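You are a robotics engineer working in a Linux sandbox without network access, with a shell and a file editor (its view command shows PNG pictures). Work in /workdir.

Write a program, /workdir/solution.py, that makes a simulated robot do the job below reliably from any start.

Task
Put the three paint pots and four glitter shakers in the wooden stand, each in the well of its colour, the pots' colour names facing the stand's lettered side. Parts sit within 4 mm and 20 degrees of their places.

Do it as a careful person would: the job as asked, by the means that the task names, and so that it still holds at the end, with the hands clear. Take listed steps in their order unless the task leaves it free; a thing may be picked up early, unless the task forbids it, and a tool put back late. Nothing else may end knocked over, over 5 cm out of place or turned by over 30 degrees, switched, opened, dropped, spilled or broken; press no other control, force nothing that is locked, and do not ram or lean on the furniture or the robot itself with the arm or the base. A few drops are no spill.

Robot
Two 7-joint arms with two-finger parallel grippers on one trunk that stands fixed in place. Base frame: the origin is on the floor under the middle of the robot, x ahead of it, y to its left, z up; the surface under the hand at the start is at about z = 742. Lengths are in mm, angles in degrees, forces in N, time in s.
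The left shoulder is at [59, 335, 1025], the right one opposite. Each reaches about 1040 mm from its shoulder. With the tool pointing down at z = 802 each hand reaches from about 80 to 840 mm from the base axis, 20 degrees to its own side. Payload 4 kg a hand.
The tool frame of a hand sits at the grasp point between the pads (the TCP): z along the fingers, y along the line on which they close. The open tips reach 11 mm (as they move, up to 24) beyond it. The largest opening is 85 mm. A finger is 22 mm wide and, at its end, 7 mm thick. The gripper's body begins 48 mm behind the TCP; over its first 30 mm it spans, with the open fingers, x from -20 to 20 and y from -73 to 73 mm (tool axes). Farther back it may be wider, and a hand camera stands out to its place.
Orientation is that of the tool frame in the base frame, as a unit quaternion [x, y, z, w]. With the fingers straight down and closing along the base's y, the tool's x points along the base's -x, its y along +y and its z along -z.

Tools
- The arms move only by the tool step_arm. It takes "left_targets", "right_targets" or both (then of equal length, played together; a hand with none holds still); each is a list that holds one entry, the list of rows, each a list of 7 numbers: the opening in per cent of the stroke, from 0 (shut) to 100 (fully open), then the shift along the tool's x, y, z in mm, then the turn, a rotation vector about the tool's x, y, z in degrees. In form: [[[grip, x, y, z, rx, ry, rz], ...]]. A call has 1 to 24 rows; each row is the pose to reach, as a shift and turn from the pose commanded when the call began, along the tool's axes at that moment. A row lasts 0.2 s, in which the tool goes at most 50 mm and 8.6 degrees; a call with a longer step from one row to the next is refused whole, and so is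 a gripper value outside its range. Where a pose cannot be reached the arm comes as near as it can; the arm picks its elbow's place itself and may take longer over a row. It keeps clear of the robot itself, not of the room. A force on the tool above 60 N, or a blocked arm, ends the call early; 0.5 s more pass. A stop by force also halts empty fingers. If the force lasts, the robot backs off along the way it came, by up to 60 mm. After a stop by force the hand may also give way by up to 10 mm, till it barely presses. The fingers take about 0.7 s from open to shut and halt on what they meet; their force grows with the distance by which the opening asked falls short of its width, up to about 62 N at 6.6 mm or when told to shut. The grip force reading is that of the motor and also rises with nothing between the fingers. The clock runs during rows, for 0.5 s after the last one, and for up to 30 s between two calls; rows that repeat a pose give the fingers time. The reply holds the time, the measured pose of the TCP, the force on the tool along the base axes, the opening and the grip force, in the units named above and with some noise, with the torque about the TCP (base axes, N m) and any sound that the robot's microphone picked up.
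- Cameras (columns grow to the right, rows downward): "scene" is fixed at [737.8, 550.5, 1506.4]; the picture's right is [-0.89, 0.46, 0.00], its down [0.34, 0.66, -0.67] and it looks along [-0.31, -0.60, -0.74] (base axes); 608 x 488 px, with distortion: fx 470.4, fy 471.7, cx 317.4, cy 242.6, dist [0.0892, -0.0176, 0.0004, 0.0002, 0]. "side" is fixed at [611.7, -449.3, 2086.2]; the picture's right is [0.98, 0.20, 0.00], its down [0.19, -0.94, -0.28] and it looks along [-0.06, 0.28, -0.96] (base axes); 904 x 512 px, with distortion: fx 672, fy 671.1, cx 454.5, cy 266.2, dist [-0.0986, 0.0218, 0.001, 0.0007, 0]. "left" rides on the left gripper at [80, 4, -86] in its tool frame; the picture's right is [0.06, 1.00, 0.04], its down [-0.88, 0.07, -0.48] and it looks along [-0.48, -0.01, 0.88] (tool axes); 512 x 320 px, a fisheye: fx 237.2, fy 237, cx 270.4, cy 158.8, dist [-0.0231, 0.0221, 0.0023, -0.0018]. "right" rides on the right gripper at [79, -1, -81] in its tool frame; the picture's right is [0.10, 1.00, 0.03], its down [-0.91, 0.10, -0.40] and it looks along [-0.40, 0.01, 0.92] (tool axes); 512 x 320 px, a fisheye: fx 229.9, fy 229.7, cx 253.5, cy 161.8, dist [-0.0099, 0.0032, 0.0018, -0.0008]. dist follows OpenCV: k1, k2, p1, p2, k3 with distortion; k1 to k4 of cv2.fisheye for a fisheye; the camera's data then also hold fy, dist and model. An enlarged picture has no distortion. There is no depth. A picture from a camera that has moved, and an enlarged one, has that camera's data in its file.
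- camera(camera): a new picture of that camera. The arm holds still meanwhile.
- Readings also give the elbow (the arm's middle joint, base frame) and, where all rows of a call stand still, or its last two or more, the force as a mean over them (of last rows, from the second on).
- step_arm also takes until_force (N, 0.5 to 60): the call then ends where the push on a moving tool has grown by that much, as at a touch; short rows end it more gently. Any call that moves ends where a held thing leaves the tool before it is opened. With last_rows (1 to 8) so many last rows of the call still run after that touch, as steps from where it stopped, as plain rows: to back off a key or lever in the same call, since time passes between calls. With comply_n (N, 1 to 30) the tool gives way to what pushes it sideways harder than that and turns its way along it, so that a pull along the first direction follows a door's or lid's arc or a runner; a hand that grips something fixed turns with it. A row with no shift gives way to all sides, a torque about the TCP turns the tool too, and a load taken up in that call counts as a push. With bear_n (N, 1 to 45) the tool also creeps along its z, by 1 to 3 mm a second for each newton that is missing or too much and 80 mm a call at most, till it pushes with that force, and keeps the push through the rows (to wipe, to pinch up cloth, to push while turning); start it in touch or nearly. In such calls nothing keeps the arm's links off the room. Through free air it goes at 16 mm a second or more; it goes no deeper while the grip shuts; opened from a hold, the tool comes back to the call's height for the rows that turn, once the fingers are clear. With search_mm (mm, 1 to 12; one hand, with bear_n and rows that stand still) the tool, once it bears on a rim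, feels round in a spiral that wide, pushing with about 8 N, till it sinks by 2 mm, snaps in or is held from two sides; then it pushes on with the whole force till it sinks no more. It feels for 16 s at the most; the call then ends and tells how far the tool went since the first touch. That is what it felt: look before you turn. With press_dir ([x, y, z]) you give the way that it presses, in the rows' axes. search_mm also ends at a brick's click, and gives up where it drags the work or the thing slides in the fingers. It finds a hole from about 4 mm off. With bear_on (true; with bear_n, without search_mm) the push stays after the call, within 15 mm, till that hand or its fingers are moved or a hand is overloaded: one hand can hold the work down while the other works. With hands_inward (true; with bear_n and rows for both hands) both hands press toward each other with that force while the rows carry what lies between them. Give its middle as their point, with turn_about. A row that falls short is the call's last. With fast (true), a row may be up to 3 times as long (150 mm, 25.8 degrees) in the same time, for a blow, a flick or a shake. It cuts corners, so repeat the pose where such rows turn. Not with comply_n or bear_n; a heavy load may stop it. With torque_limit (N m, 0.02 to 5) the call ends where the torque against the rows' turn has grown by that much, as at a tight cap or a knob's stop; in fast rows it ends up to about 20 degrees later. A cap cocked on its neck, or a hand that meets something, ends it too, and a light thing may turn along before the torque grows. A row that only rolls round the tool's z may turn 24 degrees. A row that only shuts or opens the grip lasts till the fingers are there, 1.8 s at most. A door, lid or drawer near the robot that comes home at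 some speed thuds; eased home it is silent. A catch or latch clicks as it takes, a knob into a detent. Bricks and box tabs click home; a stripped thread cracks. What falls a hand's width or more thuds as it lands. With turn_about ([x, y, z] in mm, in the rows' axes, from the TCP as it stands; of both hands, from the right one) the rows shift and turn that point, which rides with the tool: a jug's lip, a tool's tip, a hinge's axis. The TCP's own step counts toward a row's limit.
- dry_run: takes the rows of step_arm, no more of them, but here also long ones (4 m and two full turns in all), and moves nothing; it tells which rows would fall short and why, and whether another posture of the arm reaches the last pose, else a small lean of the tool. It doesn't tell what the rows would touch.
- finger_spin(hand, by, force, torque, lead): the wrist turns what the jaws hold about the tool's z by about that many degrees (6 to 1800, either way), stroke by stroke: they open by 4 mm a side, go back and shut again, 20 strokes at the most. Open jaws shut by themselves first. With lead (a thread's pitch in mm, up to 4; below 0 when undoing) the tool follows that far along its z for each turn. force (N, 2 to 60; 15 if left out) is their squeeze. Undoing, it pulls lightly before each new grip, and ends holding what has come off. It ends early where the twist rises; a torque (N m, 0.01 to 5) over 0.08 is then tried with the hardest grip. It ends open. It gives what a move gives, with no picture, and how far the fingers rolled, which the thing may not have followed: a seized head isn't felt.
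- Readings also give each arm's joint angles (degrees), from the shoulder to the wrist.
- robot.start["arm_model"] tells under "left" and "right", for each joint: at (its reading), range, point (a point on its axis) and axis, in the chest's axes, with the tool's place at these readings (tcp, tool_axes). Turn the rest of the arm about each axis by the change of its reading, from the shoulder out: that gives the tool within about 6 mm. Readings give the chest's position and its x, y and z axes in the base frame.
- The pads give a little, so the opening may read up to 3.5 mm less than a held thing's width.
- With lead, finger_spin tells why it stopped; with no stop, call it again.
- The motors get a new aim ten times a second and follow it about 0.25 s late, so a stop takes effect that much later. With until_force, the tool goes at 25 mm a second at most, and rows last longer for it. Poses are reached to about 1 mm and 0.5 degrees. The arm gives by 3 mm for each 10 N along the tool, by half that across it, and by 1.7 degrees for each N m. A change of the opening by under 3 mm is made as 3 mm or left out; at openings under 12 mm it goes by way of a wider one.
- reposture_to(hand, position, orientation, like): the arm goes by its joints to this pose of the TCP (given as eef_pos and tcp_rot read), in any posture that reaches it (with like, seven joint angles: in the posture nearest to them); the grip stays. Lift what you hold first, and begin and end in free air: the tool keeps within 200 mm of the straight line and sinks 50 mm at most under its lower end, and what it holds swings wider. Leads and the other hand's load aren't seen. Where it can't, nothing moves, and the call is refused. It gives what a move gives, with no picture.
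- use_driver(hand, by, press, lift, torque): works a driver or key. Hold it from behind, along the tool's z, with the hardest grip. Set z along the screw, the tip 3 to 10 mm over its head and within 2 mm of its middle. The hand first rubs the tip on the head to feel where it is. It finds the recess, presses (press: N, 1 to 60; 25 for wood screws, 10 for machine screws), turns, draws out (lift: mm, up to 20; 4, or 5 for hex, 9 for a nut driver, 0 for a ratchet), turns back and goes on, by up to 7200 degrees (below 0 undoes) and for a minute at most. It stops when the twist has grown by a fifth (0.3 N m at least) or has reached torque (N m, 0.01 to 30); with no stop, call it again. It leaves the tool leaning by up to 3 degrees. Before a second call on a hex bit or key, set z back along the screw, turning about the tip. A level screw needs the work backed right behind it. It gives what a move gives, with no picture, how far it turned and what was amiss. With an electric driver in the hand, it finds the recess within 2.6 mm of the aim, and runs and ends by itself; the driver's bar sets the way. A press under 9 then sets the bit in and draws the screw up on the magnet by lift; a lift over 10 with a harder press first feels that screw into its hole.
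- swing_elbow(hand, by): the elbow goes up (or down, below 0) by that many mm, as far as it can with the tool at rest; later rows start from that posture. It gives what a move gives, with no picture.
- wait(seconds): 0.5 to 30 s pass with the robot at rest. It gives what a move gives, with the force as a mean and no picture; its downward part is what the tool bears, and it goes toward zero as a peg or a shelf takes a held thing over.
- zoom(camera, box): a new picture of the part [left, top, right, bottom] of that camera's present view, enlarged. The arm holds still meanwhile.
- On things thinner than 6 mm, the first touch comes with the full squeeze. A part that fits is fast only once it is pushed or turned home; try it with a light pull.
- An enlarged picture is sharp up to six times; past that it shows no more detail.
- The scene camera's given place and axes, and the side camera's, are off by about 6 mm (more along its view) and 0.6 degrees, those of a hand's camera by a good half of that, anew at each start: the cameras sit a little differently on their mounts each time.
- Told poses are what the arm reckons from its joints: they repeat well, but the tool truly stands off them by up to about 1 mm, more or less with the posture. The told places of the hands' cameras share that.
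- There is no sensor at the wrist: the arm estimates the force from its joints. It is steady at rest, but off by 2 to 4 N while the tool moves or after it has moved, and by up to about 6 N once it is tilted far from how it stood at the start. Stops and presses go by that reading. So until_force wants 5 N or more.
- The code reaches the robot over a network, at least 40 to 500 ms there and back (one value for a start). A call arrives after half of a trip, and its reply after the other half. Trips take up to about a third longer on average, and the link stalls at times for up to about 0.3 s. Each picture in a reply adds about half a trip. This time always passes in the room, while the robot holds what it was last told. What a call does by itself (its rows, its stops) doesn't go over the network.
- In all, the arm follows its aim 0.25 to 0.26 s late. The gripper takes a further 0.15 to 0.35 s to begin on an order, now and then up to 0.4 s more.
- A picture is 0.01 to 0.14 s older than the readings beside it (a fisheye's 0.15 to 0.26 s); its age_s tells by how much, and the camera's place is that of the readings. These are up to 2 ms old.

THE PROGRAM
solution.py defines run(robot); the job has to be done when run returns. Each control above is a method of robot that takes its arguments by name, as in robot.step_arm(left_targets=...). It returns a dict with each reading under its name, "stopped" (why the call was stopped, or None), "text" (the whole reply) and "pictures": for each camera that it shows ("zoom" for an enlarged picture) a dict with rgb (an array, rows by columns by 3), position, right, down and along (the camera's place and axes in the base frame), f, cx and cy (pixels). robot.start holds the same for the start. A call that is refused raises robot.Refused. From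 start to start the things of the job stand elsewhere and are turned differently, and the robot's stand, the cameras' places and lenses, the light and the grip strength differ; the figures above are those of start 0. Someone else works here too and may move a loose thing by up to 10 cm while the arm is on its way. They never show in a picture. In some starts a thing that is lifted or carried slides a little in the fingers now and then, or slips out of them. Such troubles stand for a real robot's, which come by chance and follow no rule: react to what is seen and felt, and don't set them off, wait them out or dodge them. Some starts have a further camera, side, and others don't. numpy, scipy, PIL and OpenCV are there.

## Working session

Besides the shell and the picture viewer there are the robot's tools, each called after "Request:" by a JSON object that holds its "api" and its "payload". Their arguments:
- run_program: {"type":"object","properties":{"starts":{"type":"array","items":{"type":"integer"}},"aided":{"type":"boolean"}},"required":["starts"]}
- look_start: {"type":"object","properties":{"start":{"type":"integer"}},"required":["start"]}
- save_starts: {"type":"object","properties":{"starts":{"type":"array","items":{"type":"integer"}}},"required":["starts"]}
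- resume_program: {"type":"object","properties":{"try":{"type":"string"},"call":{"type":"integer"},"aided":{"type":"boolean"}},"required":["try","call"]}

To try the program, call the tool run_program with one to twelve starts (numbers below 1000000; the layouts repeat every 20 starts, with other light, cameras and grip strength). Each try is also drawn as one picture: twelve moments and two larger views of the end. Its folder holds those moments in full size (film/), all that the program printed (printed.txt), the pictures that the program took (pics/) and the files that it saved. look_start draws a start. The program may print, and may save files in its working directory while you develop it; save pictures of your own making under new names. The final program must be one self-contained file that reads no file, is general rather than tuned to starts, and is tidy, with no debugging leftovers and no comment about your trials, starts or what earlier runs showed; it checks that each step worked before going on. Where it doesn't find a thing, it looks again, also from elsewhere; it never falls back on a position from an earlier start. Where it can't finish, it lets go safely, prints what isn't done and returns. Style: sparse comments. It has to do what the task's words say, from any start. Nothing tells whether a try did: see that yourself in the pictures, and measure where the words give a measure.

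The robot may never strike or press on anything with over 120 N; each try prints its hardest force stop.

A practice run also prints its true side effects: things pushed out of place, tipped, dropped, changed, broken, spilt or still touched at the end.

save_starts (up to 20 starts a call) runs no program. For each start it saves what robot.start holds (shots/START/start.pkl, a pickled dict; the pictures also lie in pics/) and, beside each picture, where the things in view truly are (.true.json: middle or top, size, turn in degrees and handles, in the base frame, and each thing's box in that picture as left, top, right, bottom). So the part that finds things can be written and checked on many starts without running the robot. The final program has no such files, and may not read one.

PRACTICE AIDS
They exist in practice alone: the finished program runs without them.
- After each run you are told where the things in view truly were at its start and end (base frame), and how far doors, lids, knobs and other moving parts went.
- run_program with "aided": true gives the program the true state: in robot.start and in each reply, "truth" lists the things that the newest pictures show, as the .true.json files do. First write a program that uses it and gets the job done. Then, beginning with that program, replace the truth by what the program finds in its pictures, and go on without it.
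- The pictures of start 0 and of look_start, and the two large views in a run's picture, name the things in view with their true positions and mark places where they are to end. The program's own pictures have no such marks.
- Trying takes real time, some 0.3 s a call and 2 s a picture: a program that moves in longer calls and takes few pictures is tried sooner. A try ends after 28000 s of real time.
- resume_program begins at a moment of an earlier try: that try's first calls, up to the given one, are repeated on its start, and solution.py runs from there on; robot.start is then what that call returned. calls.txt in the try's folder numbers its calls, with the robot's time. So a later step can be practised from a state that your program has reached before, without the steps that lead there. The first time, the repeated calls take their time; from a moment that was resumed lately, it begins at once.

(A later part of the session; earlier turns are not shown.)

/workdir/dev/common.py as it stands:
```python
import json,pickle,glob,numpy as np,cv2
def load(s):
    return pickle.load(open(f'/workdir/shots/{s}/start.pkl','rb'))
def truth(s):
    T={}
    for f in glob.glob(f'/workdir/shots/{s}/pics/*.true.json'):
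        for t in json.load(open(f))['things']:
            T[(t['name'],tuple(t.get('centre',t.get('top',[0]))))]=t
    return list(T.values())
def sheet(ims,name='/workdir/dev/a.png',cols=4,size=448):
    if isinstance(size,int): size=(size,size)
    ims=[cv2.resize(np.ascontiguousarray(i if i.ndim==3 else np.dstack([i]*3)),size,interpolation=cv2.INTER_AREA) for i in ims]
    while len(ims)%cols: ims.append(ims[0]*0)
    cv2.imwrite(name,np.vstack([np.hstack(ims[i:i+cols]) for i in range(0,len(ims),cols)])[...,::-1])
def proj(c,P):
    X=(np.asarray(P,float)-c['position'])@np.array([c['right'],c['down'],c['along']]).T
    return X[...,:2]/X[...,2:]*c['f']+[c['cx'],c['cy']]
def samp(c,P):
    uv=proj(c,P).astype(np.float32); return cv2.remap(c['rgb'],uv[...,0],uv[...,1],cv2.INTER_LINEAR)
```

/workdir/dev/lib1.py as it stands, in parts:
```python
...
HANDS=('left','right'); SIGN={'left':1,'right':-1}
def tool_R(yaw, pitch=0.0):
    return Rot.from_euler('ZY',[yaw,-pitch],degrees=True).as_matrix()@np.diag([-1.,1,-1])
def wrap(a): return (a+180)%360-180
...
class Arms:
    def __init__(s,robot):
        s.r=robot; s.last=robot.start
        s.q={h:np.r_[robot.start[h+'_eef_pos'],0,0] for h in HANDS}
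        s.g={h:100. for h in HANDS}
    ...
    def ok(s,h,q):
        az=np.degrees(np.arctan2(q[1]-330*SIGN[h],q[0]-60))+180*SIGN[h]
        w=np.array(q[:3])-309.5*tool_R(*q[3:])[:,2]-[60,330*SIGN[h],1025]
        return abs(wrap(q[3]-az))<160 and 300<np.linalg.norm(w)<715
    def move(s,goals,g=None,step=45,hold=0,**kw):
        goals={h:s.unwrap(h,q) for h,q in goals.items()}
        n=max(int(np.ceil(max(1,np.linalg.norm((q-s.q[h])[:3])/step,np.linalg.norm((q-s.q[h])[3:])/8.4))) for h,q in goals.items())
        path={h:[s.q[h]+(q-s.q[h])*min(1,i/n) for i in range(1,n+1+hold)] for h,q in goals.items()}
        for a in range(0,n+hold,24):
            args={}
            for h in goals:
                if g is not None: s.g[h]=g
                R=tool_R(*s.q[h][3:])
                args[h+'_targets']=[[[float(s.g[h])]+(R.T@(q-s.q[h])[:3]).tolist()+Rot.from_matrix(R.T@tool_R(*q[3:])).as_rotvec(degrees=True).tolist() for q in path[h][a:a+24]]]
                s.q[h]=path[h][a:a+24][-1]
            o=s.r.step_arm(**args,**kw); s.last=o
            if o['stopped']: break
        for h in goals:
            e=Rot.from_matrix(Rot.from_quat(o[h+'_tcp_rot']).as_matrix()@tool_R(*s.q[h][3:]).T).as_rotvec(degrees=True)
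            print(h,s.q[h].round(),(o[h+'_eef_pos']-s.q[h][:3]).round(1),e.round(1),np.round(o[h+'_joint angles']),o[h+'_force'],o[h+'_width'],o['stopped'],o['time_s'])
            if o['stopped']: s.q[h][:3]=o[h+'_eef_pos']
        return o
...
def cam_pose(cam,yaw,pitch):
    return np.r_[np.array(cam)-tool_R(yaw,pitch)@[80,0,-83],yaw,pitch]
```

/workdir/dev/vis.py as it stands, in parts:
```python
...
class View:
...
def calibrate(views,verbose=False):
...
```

View /workdir/dev/a.png

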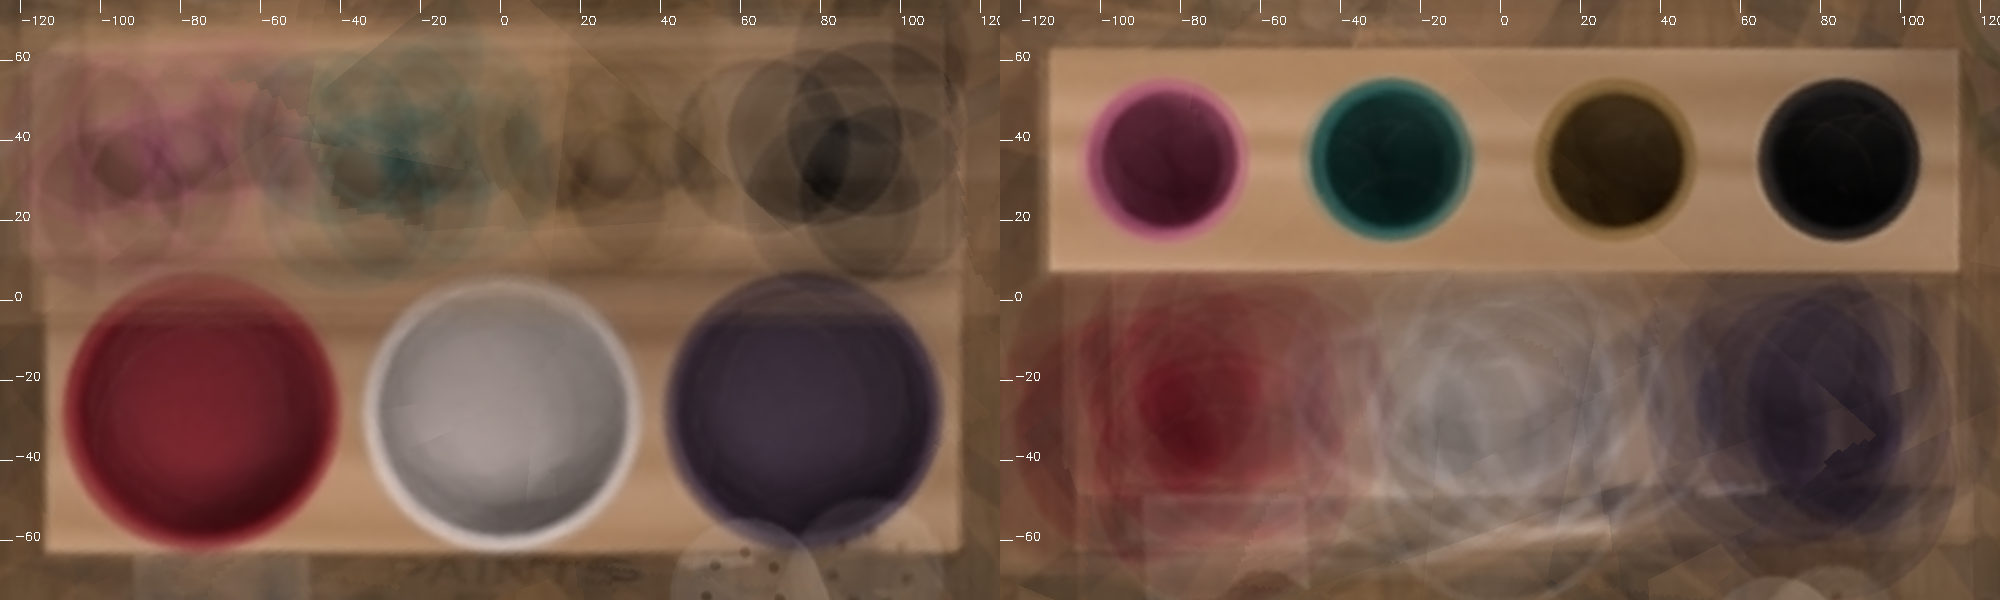

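```bash
cd /workdir && cat >> dev/vis.py <<'E'

CELL=2.; X0,Y0,NX,NY=150.,-660.,410,660
def plane_warp(v,img,z,x0,y0,cell,shape,flags=cv2.INTER_LINEAR,border=cv2.BORDER_REPLICATE):
    K=np.array([[v.f,0,v.c[0]],[0,v.f,v.c[1]],[0,0,1]])
    H=K@v.R.T@np.array([[0,cell,x0-v.pos[0]],[cell,0,y0-v.pos[1]],[0,0,z-v.pos[2]]])
    return cv2.warpPerspective(img,H,shape[::-1],flags=flags|cv2.WARP_INVERSE_MAP,borderMode=border)
def sweep(views,zs,eps=1.5,sg=1.6):
    vol=[];cnt=[]
    G=[cv2.GaussianBlur(np.sqrt(v.img@np.float32([.2,.4,.4]))*16,(0,0),.7) for v in views]
    for z in zs:
        S=np.zeros((NX,NY,2),np.float32);Q=np.zeros((NX,NY),np.float32);N=Q.copy()
        for v,g in zip(views,G):
            i,j=int((v.pos[0]-X0)/CELL),int((v.pos[1]-Y0)/CELL); r=int((v.pos[2]-z)*1.1/CELL)
            a,b,c,d=max(0,i-r),min(NX,i+r),max(0,j-r),min(NY,j+r)
            w=plane_warp(v,g,z,X0+a*CELL,Y0+c*CELL,CELL,(b-a,d-c))
            m=plane_warp(v,v.free,z,X0+a*CELL,Y0+c*CELL,CELL,(b-a,d-c),cv2.INTER_NEAREST,cv2.BORDER_CONSTANT)
            gx,gy=cv2.Sobel(w,-1,1,0,scale=1/8),cv2.Sobel(w,-1,0,1,scale=1/8)
            e=gx*gx+gy*gy
            k=m/np.sqrt(cv2.GaussianBlur(e,(0,0),sg)+eps**2)
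            S[a:b,c:d,0]+=gx*k;S[a:b,c:d,1]+=gy*k;Q[a:b,c:d]+=e*k*k;N[a:b,c:d]+=m
        vol.append(cv2.GaussianBlur((S[...,0]**2+S[...,1]**2-Q)/(N*(N-1)+1.5),(0,0),sg));cnt.append(N.astype(np.uint8))
    return np.array(vol),np.array(cnt)
E
cat > dev/t3.py <<'E'
import sys,time; sys.path.insert(0,'dev')
from common import *
from vis import *
ims=[]
for s in (101,104):
    D=pickle.load(open(f'runs/006_start{s}/d.pkl','rb'))
    V=[View(p) for p in D['survey']]
    x=calibrate(V,True)
    TT=[t for p in D['survey'] for t in p['truth']]; T={t['name']:t for t in TT}
    print({n:(t['size']) for n,t in T.items() if 'size' in t})
    z0=T['paint stand']['foot_top_z'][0]
    zs=np.arange(-30,175,3.)
    t=time.time(); vol,cnt=sweep(V,z0+zs); print(time.time()-t)
    k=vol.argmax(0); m=vol.max(0)
    col=cv2.applyColorMap((k*255/len(zs)).astype(np.uint8),cv2.COLORMAP_TURBO)[...,::-1]
    ims.append((col*np.clip((m-.15)/.3,0,1)[...,None]).astype(np.uint8))
sheet(ims,cols=2,size=(990,615))
E
python3 dev/t3.py
```

```text
1901 924 324 med 0.77 [-2.19 -5.13  6.04 -0.04  0.15 -0.48  1.02 -2.38  0.77 -0.06  0.15  0.24] floor -1.1
{'paint stand': [228.0, 126.0, 50.0], 'pot of red paint': [60.0, 60.0, 50.0], 'pot of white paint': [60.0, 60.0, 50.0], 'pot of purple paint': [60.0, 60.0, 50.0], 'teal glitter shaker': [32.0, 32.0, 78.0], 'pink glitter shaker': [32.0, 32.0, 78.0], 'gold glitter shaker': [32.0, 32.0, 78.0], 'black glitter shaker': [32.0, 32.0, 78.0], 'wooden stirring stick': [152.0, 17.0, 2.0], 'bottle cap': [27.0, 27.0, 19.0], 'pot lid': [60.0, 60.0, 12.0], 'brush jar': [81.0, 81.0, 116.0], 'bottle of yellow paint': [46.0, 46.0, 123.0], 'mixing beaker': [74.0, 72.0, 100.0], 'bottle of green paint': [46.0, 46.0, 123.0], 'bottle of orange paint': [46.0, 46.0, 123.0], 'bottle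 of blue paint': [46.0, 46.0, 123.0], 'plastic cup': [80.0, 80.0, 99.0]}
3.061748743057251
2385 1478 479 med 0.65 [-4.71 -1.58  0.82  0.06 -0.2  -0.12 -1.11 -3.06  1.91 -0.24 -0.02 -0.05] floor 0.9
{'paint stand': [228.0, 126.0, 50.0], 'pot of red paint': [60.0, 60.0, 50.0], 'pot of white paint': [60.0, 60.0, 50.0], 'pot of purple paint': [60.0, 60.0, 50.0], 'pink glitter shaker': [32.0, 32.0, 78.0], 'teal glitter shaker': [32.0, 32.0, 78.0], 'gold glitter shaker': [32.0, 32.0, 78.0], 'black glitter shaker': [32.0, 32.0, 78.0], 'pot lid': [60.0, 60.0, 12.0], 'bottle cap': [27.0, 27.0, 19.0], 'bottle of yellow paint': [46.0, 46.0, 123.0], 'wooden stirring stick': [143.0, 16.0, 2.0], 'bottle of orange paint': [46.0, 46.0, 123.0], 'brush jar': [76.0, 76.0, 109.0], 'bottle of green paint': [46.0, 46.0, 123.0], 'bare clay hummingbird': [96.0, 92.0, 48.0], 'bottle of blue paint': [46.0, 46.0, 123.0], 'plastic cup': [78.0, 78.0, 96.0]}
2.824305295944214
```

View /workdir/dev/a.png

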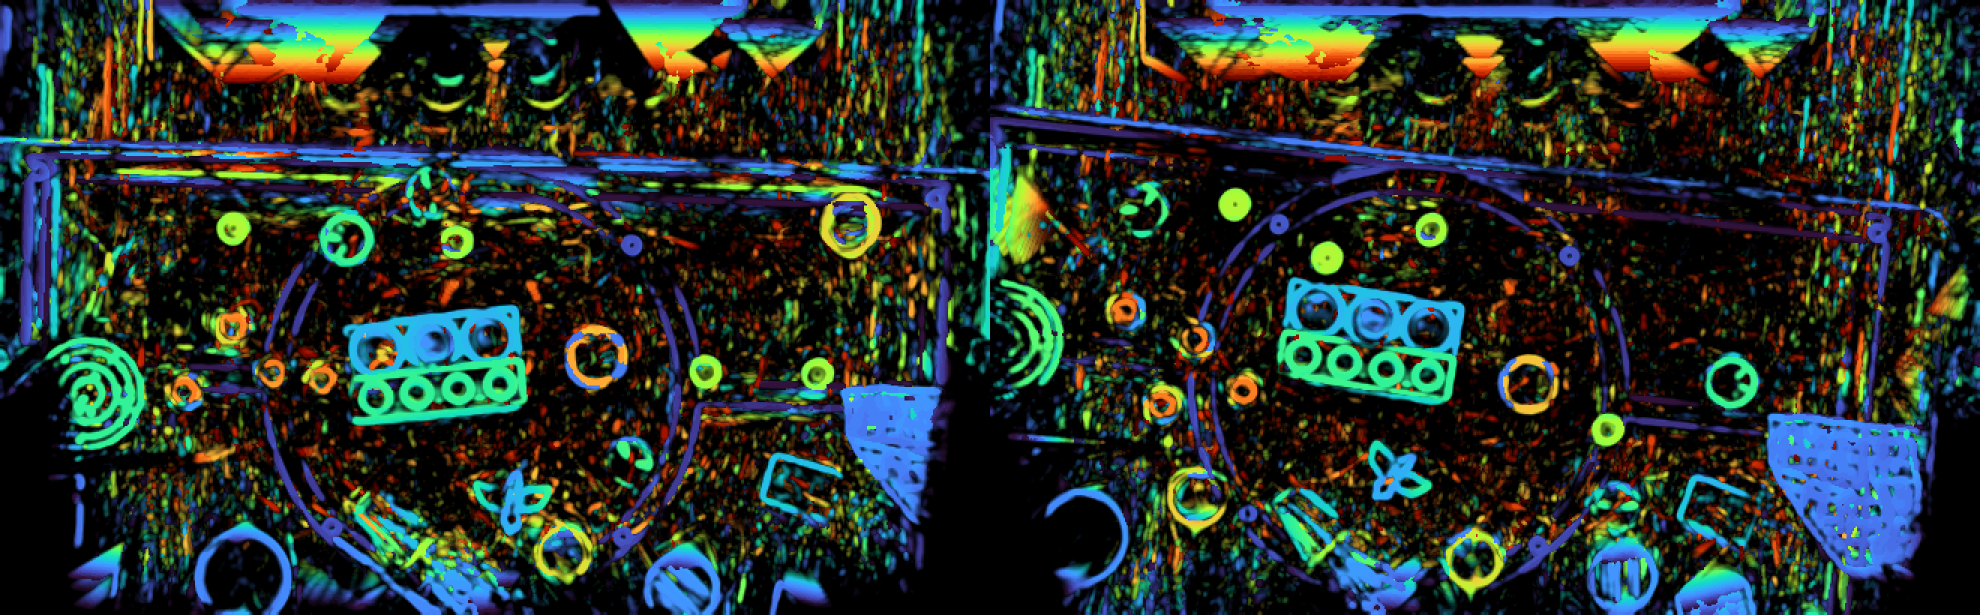

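```bash
cd /workdir && df -h . | tail -1 && cat > dev/aided.py <<'E'
import itertools, sys
def tip_depth(w): return 24.5-57.15*(0.996-np.sqrt(1-((w/2-4.9)/57.15)**2))
def hand_points(w):
    t,h=tip_depth(w),w/2
    B=[((-x,x),(s*y0,s*y1),(z0,z1)) for s in (-1,1) for x,y0,y1,z0,z1 in ((11,h,h+7,t-38,t),(8,h,h+13,t-38,t-7),(14,h,h+21,t-50,t-36),(19,h,max(h+31,52),t-75,t-43),(20,0,max(h+32,68),t-110,t-60))]
    B+=[((-38,38),(-42,42),(-140,-80)),((-55,-28),(-20,20),(-115,-70)),((38,98),(-15,15),(-120,-80)),((30,74),(-47,47),(-170,-122))]
    P=[]
    for b in B:
        g=np.stack(np.meshgrid(*[np.linspace(a,c,int(abs(c-a)/7)+2) for a,c in b],indexing='ij'),-1)
        m=np.ones(g.shape[:3],bool); m[1:-1,1:-1,1:-1]=0; P.append(g[m])
    return np.vstack(P)
X0,Y0,NX,NY=100,-700,950,1400
def heightmap(T,skip):
    H=np.zeros((NX,NY),np.float32); st=T['paint stand']; z0=st['foot_top_z'][0]; s=st['size'][0]/228; sz=st['size'][2]/50
    def disc(c,r,h):
        m=np.zeros_like(H); cv2.circle(m,(int(c[1]-Y0),int(c[0]-X0)),int(round(r)),float(h),-1); np.maximum(H,m,out=H)
    for y0,y1,h in ((-63,7,23.5),(7,63,50)):
        P=np.array([well(T,x,y) for x,y in ((-114,y0),(114,y0),(114,y1),(-114,y1))])
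        cv2.fillConvexPoly(H,((P-[X0,Y0])[:,::-1]).round().astype(np.int32),h*sz)
    for n,t in T.items():
        if n in(skip,'paint stand') or 'size' not in t or 'lid' in n or 'foot_top_z' not in t: continue
        h=t['foot_top_z'][1]-z0
        if 'stick' in n:
            d=np.array([np.cos(np.radians(t['yaw'])),np.sin(np.radians(t['yaw']))])*t['size'][0]*.19
            disc(t['centre'][:2]-d,14,h+4); disc(t['centre'][:2]+d,14,h+4)
        elif n in NAMES: disc(t['centre'],t['size'][0]/2,h+3*('pot' in n))
        elif h>10 and t['size'][0]<130: disc(t['centre'],t['size'][0]/2+2,h+3)
    return H
def well(T,x,y):
    st=T['paint stand']; a=np.radians(st['yaw']); s=st['size'][0]/228
    return np.array(st['centre'][:2])+s*np.array([x*np.cos(a)-y*np.sin(a),x*np.sin(a)+y*np.cos(a)])
def reach(h,q):
    R=tool_R(*q[3:]); w=np.array(q[:3])-309.5*R[:,2]-[60,330*SIGN[h],1025]
    return abs(wrap(q[3]-np.degrees(np.arctan2(w[1],w[0]))-180))<155 and 270<np.linalg.norm(w)<720
NAMES=['pot of white paint','pot of red paint','pot of purple paint']+[c+' glitter shaker' for c in('teal','gold','pink','black')]
L=[(390,90,70,0),(385,260,50,-14),(390,430,75,-8),(565,440,250,0),(565,270,280,12),(565,100,230,-15),(735,100,165,-20),(745,270,180,-12),(735,440,200,-20)]
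def run(robot):
    D={'start':{k:v for k,v in robot.start.items() if k!='pictures'},'pics':[]}
    so=sys.stdout; sys.stdout=open('log.txt','w')
    try: go(robot,D,so)
    finally: pickle.dump(D,open('d.pkl','wb')); sys.stdout.close(); sys.stdout=so
def go(robot,D,so):
    A=Arms(robot); T={}
    def upd(tr):
        for t in tr or []:
            n=t['name']
            if n=='bottle cap': n+=str(np.round(np.array(t['centre'])/20))
            if n in T and n in NAMES+['paint stand'] and n!=D.get('held') and np.linalg.norm(np.array(t['centre'])-T[n]['centre'])>3: print('MOVED',n,T[n]['centre'],t['centre'],T[n]['yaw'],t['yaw'],A.last['time_s'],file=so)
            T[n]=t
    def shot(h,P,half,tag,name=None):
        p=A.shot(h,P,half); upd(p['truth']); p.pop('rgb'); p['tag']=tag; p['name']=name; p['t']=A.last['time_s']; D['pics'].append(p)
        if name: print(tag,name,T[name]['centre'],T[name]['yaw'],T[name]['tilt'],T[name]['foot_top_z'])
    upd(robot.start['truth'])
    for i in range(9):
        l=L[i]; r=L[i//3*3+2-i%3]
        for k in (-1,1):
            off=np.array([14,14*(-1)**i,0])*k
            cams={'left':np.array([l[0],l[1],1140.])+off,'right':np.array([r[0],-r[1],1140.])+off}
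            A.move({'left':cam_pose(cams['left'],l[2],l[3]),'right':cam_pose(cams['right'],-r[2],r[3])},hold=1)
            for h in HANDS: shot(h,np.r_[(cams[h][:2]*3+A.q[h][:2])/4,780],.88,'survey')
    z0=T['paint stand']['foot_top_z'][0]; sz=T['paint stand']['size'][2]/50
    park={'left':[470,520,1050,190,0],'right':[470,-520,1050,-190,0]}
    A.move(park); cur=None
    def tidy(h):
        if abs(A.last[h+'_joint angles'][2])>55:
            q=A.q[h]; az=np.degrees(np.arctan2(q[1]-330*SIGN[h],q[0]-60))
            try:
                o=robot.reposture_to(hand=h,position=q[:3].tolist(),orientation=Rot.from_matrix(tool_R(*q[3:])).as_quat().tolist(),like=[-az*SIGN[h],30,0,80,0,70,float(wrap(SIGN[h]*(180+az-q[3])))]); A.last=o
                print('reposture',o[h+'_eef_pos'],o[h+'_joint angles'],o['time_s'],o['stopped'])
            except robot.Refused as e: print('refused',e,file=so)
    tidy('left'); tidy('right')
    slots=dict(zip(NAMES,[(0,-28),(-75,-28),(75,-28),(-84,35),(-28,35),(28,35),(84,35)]))
    for n in NAMES:
        pot='pot' in n
        for attempt in range(2):
            t=T[n]; c=np.array(t['centre']); top=t['foot_top_z'][1]+3*pot; w=t['size'][0]
            H=heightmap(T,n); DD=np.array([np.minimum(cv2.distanceTransform((H<=z).astype(np.uint8),cv2.DIST_L2,5),50).astype(np.float16) for z in range(0,180,4)])
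            def clear(q,P):
                W=P@tool_R(*q[3:]).T+q[:3]
                return DD[np.clip((W[:,2]-z0-2)//4,0,44).astype(int),(W[:,0]-X0).round().astype(int),(W[:,1]-Y0).round().astype(int)].min()
            P1,P2=hand_points(w+14),hand_points(w+6); best=None
            for h,yaw,pitch in itertools.product(HANDS,range(0,360,3 if pot else 15),(0,10,-10,20,-20)):
                q=np.r_[np.r_[c[:2],top-10]-tool_R(yaw,pitch)[:,2]*(tip_depth(w)-16),yaw,pitch]
                if not(reach(h,q) and reach(h,q+[0,0,170,0,0])): continue
                c1=clear(q,P1)
                for y2 in ([yaw+T['paint stand']['yaw']-t['yaw']] if pot else range(0,360,15)):
                    q2=np.r_[np.r_[well(T,*slots[n]),top-10+(6 if pot else 15)]-tool_R(y2,pitch)[:,2]*(tip_depth(w)-16),y2,pitch]
                    if not(reach(h,q2) and reach(h,q2+[0,0,160,0,0])): continue
                    c2=clear(q2,P2); sc=min(c1,12)+2*min(c2,5)-abs(pitch)*.2-abs(wrap(y2-yaw))*.005-50*(min(c1,c2)<2)
                    if best is None or sc>best[0]: best=(sc,h,q,q2,c1,c2)
            if best is None: print('noreach',n,file=so); break
            sc,h,q,q2,c1,c2=best; print('PLAN',n,best)
            if cur and cur!=h: A.move({cur:park[cur]}); tidy(cur)
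            cur=h
            if pot and not attempt:
                az=np.degrees(np.arctan2(c[1]-330*SIGN[h],c[0]-60))
                for a in (30,115,245,330):
                    yaw=az+a*SIGN[h]
                    for pitch in (0,-10,-20):
                        v=cam_pose([c[0]-210*np.cos(np.radians(yaw)),c[1]-210*np.sin(np.radians(yaw)),z0+285-pitch],yaw,pitch)
                        if A.ok(h,v): A.move({h:v},hold=1); shot(h,c,55,'label',n); break
            if min(c1,c2)<2: print('blocked',n,c1,c2,file=so); break
            up=lambda q,dz: q+[0,0,dz,0,0]
            A.move({h:up(q,z0+205-q[2])},g=(w+14)/.85)
            A.move({h:up(q,55)},hold=1); shot(h,np.r_[c[:2],top-10],60,'hover',n)
            if np.linalg.norm(T[n]['centre']-c)>3: A.move({h:up(q,z0+205-q[2])}); continue
            o=A.move({h:q},step=10,until_force=8)
            if o['stopped']: print('stop',n,o['stopped'],file=so); A.move({h:up(q,z0+205-q[2])}); continue
            o=A.move({h:q},g=0); shot(h,np.r_[c[:2],top-10],55,'shut',n); D['held']=n
            def rel(tag):
                d=np.array(T[n]['centre'])-A.last[h+'_eef_pos']; r=tool_R(*A.q[h][3:]).T@d; y=wrap(T[n]['yaw']-A.q[h][3])
                if tag!='shut' and (np.linalg.norm(r-D['rel'][0])>2.5 or abs(wrap(y-D['rel'][1]))>2 or T[n]['tilt']>1): print('SLID',tag,n,(r-D['rel'][0]).round(),wrap(y-D['rel'][1]),T[n]['tilt'],A.last['time_s'],file=so)
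                D['rel']=r,y
            rel('shut')
            lost=False
            for tag,g in (('lifted',up(q,170)),('over',up(q2,160)),('pre',up(q2,70 if pot else 65))):
                o=A.move({h:g},step=35,hold=1)
                shot(h,g[:3]-[0,0,45],.75,tag,n)
                if o['stopped'] or o[h+'_width']<w-6:
                    print('LOST',n,tag,o['stopped'],o[h+'_width'],o['time_s'],file=so); print(o['text']); lost=True; break
                rel(tag)
            if not lost:
                o=A.move({h:up(q2,-14)},step=5,until_force=7); print(o['text'][:300]); shot(h,A.q[h][:3]-[0,0,10],55,'seated',n); rel('seated')
                A.move({h:A.q[h]},g=(w+6)/.85)
                A.move({h:up(A.q[h],60)},step=20,hold=1); shot(h,q2[:3]-[0,0,10],.6,'after',n)
            A.move({h:up(A.q[h],z0+205-A.q[h][2])}); D['held']=None
            break
    A.move({cur:park[cur]},g=100)
    st=T['paint stand']; h='left' if st['centre'][1]>0 else 'right'
    A.move({h:cam_pose(np.r_[well(T,0,-230),z0+285],st['yaw']+90,0)},g=100,hold=1)
    shot(h,st['centre'],140,'final')
    print('floors',[T[n]['foot_top_z'][0]-z0 for n in NAMES],file=so)
E
cat dev/lib1.py dev/aided.py > solution.py
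```

```text
/dev/vda        252G  1.7G   80G   2% /
```

Request:
{"api": "run_program", "payload": {"starts": [100,102], "aided": true}}

```text
start 100: the program ran to its end; ended at 288 s after 210 calls; force stops 0; side effects: none; picture: runs/007_start100/film.png
truly, at the start (base frame, mm): paint stand middle [585.0, -131.0, 767.0], turned -86.0 degrees; pot of red paint middle [523.0, -378.0, 767.0], turned -89.0 degrees; pot of white paint middle [669.0, 170.0, 767.0], turned -4.0 degrees; pot of purple paint middle [566.0, 206.0, 767.0], turned -50.0 degrees; teal glitter shaker middle [460.0, -355.0, 781.0], turned -29.0 degrees; gold glitter shaker middle [642.0, 291.0, 781.0], turned -91.0 degrees; pink glitter shaker middle [516.0, 59.0, 781.0], turned 14.0 degrees; black glitter shaker middle [394.0, -225.0, 781.0], turned -136.0 degrees; bottle cap middle [613.0, -367.0, 859.0], turned -99.0 degrees; pot lid middle [523.0, -378.0, 789.0], turned -89.0 degrees; bottle cap middle [672.0, -320.0, 859.0], turned -43.0 degrees; wooden stirring stick middle [630.0, 73.0, 815.0], turned -6.0 degrees; pot lid middle [566.0, 206.0, 789.0], turned -50.0 degrees; bottle cap middle [616.0, -458.0, 859.0], turned -91.0 degrees; bottle of orange paint middle [613.0, -367.0, 803.0], turned -99.0 degrees; brush jar middle [639.0, 61.0, 799.0], turned -14.0 degrees
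truly, at the end (base frame, mm): paint stand middle [585.0, -131.0, 767.0], turned -86.0 degrees; pot of red paint middle [552.0, -58.0, 775.0], turned -82.0 degrees; pot of white paint middle [557.0, -132.0, 775.0], turned -86.0 degrees; pot of purple paint middle [563.0, -208.0, 775.0], turned -82.0 degrees; teal glitter shaker middle [614.0, -45.0, 807.0], turned -28.0 degrees; gold glitter shaker middle [617.0, -101.0, 807.0], turned -89.0 degrees; pink glitter shaker middle [622.0, -157.0, 807.0], turned 14.0 degrees; black glitter shaker middle [626.0, -212.0, 807.0], turned -136.0 degrees; pot lid middle [557.0, -132.0, 797.0], turned -86.0 degrees; pot lid middle [552.0, -58.0, 797.0], turned -82.0 degrees; pot lid middle [563.0, -208.0, 797.0], turned -82.0 degrees; mixing beaker middle [527.0, 434.0, 792.0], turned 88.0 degrees; bottle cap middle [613.0, -367.0, 859.0], turned -99.0 degrees; bottle cap middle [672.0, -320.0, 859.0], turned -43.0 degrees; wooden stirring stick middle [630.0, 73.0, 815.0], turned -6.0 degrees; bottle of orange paint middle [613.0, -367.0, 803.0], turned -99.0 degrees
truly, parts that move: turntable plate turns from 0 (shut) to 360 (open) degrees: -0 at the start, -0 to -0 on the way, -0 at the end
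SLID seated pot of red paint [-1.  0.  0.] 3.0 0 130.4
floors [8.0, 8.0, 8.0, 26.0, 26.0, 26.0, 26.0]

start 102: the program ran to its end; ended at 319 s after 214 calls; force stops 0; side effects: none; picture: runs/007_start102/film.png
truly, at the start (base frame, mm): paint stand middle [593.0, 8.0, 767.0], turned -83.0 degrees; pot of red paint middle [716.0, 348.0, 767.0], turned 102.0 degrees; pot of white paint middle [362.0, -82.0, 767.0], turned 178.0 degrees; pot of purple paint middle [508.0, -273.0, 767.0], turned -152.0 degrees; gold glitter shaker middle [610.0, 478.0, 781.0], turned 160.0 degrees; teal glitter shaker middle [601.0, 284.0, 781.0], turned 91.0 degrees; pink glitter shaker middle [484.0, -11.0, 781.0], turned 93.0 degrees; black glitter shaker middle [549.0, -194.0, 781.0], turned 13.0 degrees; wooden stirring stick middle [633.0, 224.0, 819.0], turned -10.0 degrees; brush jar middle [641.0, 211.0, 802.0], turned -18.0 degrees; mixing beaker middle [437.0, 410.0, 792.0], turned 97.0 degrees; bottle cap middle [623.0, -209.0, 859.0], turned -96.0 degrees; pot lid middle [362.0, -82.0, 790.0], turned 178.0 degrees; bottle cap middle [652.0, -141.0, 859.0], turned -85.0 degrees; bottle cap middle [585.0, -298.0, 859.0], turned -41.0 degrees; pot lid middle [508.0, -273.0, 790.0], turned -152.0 degrees
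truly, at the end (base frame, mm): paint stand middle [593.0, 8.0, 767.0], turned -83.0 degrees; pot of red paint middle [556.0, 79.0, 775.0], turned -82.0 degrees; pot of white paint middle [566.0, 4.0, 775.0], turned -83.0 degrees; pot of purple paint middle [574.0, -69.0, 775.0], turned -83.0 degrees; gold glitter shaker middle [624.0, 41.0, 807.0], turned 161.0 degrees; teal glitter shaker middle [618.0, 96.0, 807.0], turned 99.0 degrees; pink glitter shaker middle [630.0, -15.0, 807.0], turned 85.0 degrees; black glitter shaker middle [638.0, -71.0, 807.0], turned 18.0 degrees; pot lid middle [566.0, 4.0, 798.0], turned -83.0 degrees; pot lid middle [574.0, -69.0, 798.0], turned -83.0 degrees; pot lid middle [556.0, 79.0, 798.0], turned -82.0 degrees; bottle cap middle [652.0, -141.0, 859.0], turned -85.0 degrees; bottle cap middle [623.0, -209.0, 859.0], turned -96.0 degrees; bottle of green paint middle [652.0, -141.0, 804.0], turned -85.0 degrees; bottle of orange paint middle [623.0, -209.0, 804.0], turned -96.0 degrees; bottle cap middle [585.0, -298.0, 859.0], turned -41.0 degrees
truly, parts that move: turntable plate turns from 0 (shut) to 360 (open) degrees: -0 at the start, -0 to -0 on the way, -0 at the end
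SLID lifted pot of purple paint [-2.  1. 14.] 0.0 0 184.6
SLID over teal glitter shaker [-0.  1. -0.] 8.0 0 216.1
SLID over pink glitter shaker [-0.  0. -0.] -10.0 0 274.9
SLID over black glitter shaker [-1.  0. -1.] 4.0 0 299.4
floors [8.0, 8.0, 8.0, 26.0, 26.0, 26.0, 26.0]
```

```bash
cd /workdir && ls runs/007_start102/pics | wc -l && grep -n -A32 'PLAN pot of purple' runs/007_start102/log.txt | cut -c1-170 | grep -v '^[0-9]*-\(left_\|right_\)' | tail -24; grep reposture runs/007_start10*/log.txt; cat >> dev/common.py <<'E'
def run_pics(run,tags=None):
    run=glob.glob(f'/workdir/runs/*_start{run}')[-1] if isinstance(run,int) else run
    D=pickle.load(open(run+'/d.pkl','rb')); F=sorted(glob.glob(run+'/pics/*_zoom.png'))
    assert len(F)==len(D['pics']),(len(F),len(D['pics']))
    for p,f in zip(D['pics'],F):
        if tags is None or p['tag'] in tags: p['rgb']=cv2.imread(f)[...,::-1].copy()
    return D
E
python3 - <<'E'
import sys; sys.path.insert(0,'dev')
from common import *
D=run_pics(102)
sheet([p['rgb'] for p in D['pics'] if (p['name'] in('pot of purple paint','pink glitter shaker') and p['tag']!='label') or p['tag']=='final'],cols=5,size=360)
E
```

```text
204
119-       -10.        ]), np.float16(4.395), np.float16(3.197))
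120-left [ 470.  520. 1050.  190.    0.] [ 0.   0.5 -0.3] [ 0.  -0.1 -0. ] [-44.  22. -28.  81.  10.  79.   6.] [3.3, -2.2, -0.2] 66.0 None 155.0
121-right [ 388. -223.  944.  -23.    0.] [-1.1 -0.8  1.1] [-0.  -0.1  0.2] [ -9.  15. -32. 112.  10.  55. 129.] [1.4, -0.1, 2.0] 85.2 None 160.6
122-label pot of purple paint [508.0, -273.0, 767.0] -152.0 0 [742.0, 792.0]
123-right [ 548. -149.  944. -108.    0.] [-1.4  0.3  0.7] [0.2 0.1 0.3] [ 14.  34. -10.  80.   6.  67.  48.] [-0.7, 0.8, 2.4] 85.2 None 164.0
124-label pot of purple paint [508.0, -273.0, 767.0] -152.0 0 [742.0, 792.0]
125-right [ 577. -383.  944. -238.    0.] [-0.6  0.2  0.8] [ 0.3 -0.   0.4] [  7.  34.  22.  81. -13.  68. -41.] [-0.2, 1.0, 0.3] 85.2 None 168.4
126-label pot of purple paint [508.0, -273.0, 767.0] -152.0 0 [742.0, 792.0]
127-right [ 405. -352.  944. -323.    0.] [-0.9 -0.5  0.4] [ 0.2 -0.3  0.2] [  35.   15.   48.  115.  -13.   56. -123.] [1.6, -0.6, 2.2] 85.2 None 171.9
128-label pot of purple paint [508.0, -273.0, 767.0] -152.0 0 [742.0, 792.0]
129-right [ 508. -273.  947. -213.  -10.] [-0.7 -0.2  0.3] [-0.   0.2  0.3] [ 27.  21.  20. 102.  -0.  51. -41.] [-1.5, -1.0, 1.7] 74.4 None 175.7
130-right [ 508. -273.  843. -213.  -10.] [-0.9 -0.7  0.5] [ 0.1 -0.1  0.1] [ 24.  30.  18. 111.  -4.  33. -39.] [0.5, -0.8, 1.8] 74.4 None 177.2
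131-hover pot of purple paint [508.0, -273.0, 767.0] -152.0 0 [742.0, 792.0]
132-right [ 508. -273.  788. -213.  -10.] [-0.5 -0.5  0.6] [ 0.2 -0.1  0.1] [ 23.  37.  15. 113.  -6.  24. -38.] [-0.1, -0.2, 2.4] 74.4 None 180.4
133-right [ 508. -273.  788. -213.  -10.] [-0.6 -0.4  0.6] [ 0.2 -0.1  0.1] [ 23.  37.  15. 113.  -6.  24. -38.] [-0.1, -0.3, 2.5] 60.0 None 182.4
134-shut pot of purple paint [508.0, -273.0, 767.0] -152.0 0 [742.0, 792.0]
135-right [ 508. -273.  958. -213.  -10.] [-1.6  0.1  0.7] [ 0.2 -0.1  0.1] [ 27.  20.  20. 102.  -0.  52. -41.] [0.4, 0.6, 0.2] 60.0 None 184.6
136-lifted pot of purple paint [507.0, -274.0, 923.0] -152.0 0 [898.0, 949.0]
137-right [ 574.  -70.  954. -144.  -10.] [-1.4  0.6  1. ] [ 0.3 -0.4  0.1] [25. 33. -1. 79. -1. 58. 11.] [0.2, 0.1, 1.5] 60.0 None 187.6
138-over pot of purple paint [574.0, -69.0, 920.0] -83.0 1 [894.0, 945.0]
139-right [ 574.  -70.  864. -144.  -10.] [-1.4  0.3  1.2] [ 0.  -0.1  0. ] [25. 39. -2. 86. -1. 45. 11.] [-0.4, -0.2, 1.3] 60.0 None 189.4
140-pre pot of purple paint [574.0, -69.0, 830.0] -83.0 0 [805.0, 855.0]
141-right [ 574.  -70.  780. -144.  -10.] [-1.4 -0.2 30.6] [ 0.  -0.1  0. ] [25. 44. -2. 89. -1. 37. 11.] [0.7, 0.0, 2.7] 60.0 stopped in row 13 (right hand): the force o
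142-time_s: 192.9
```

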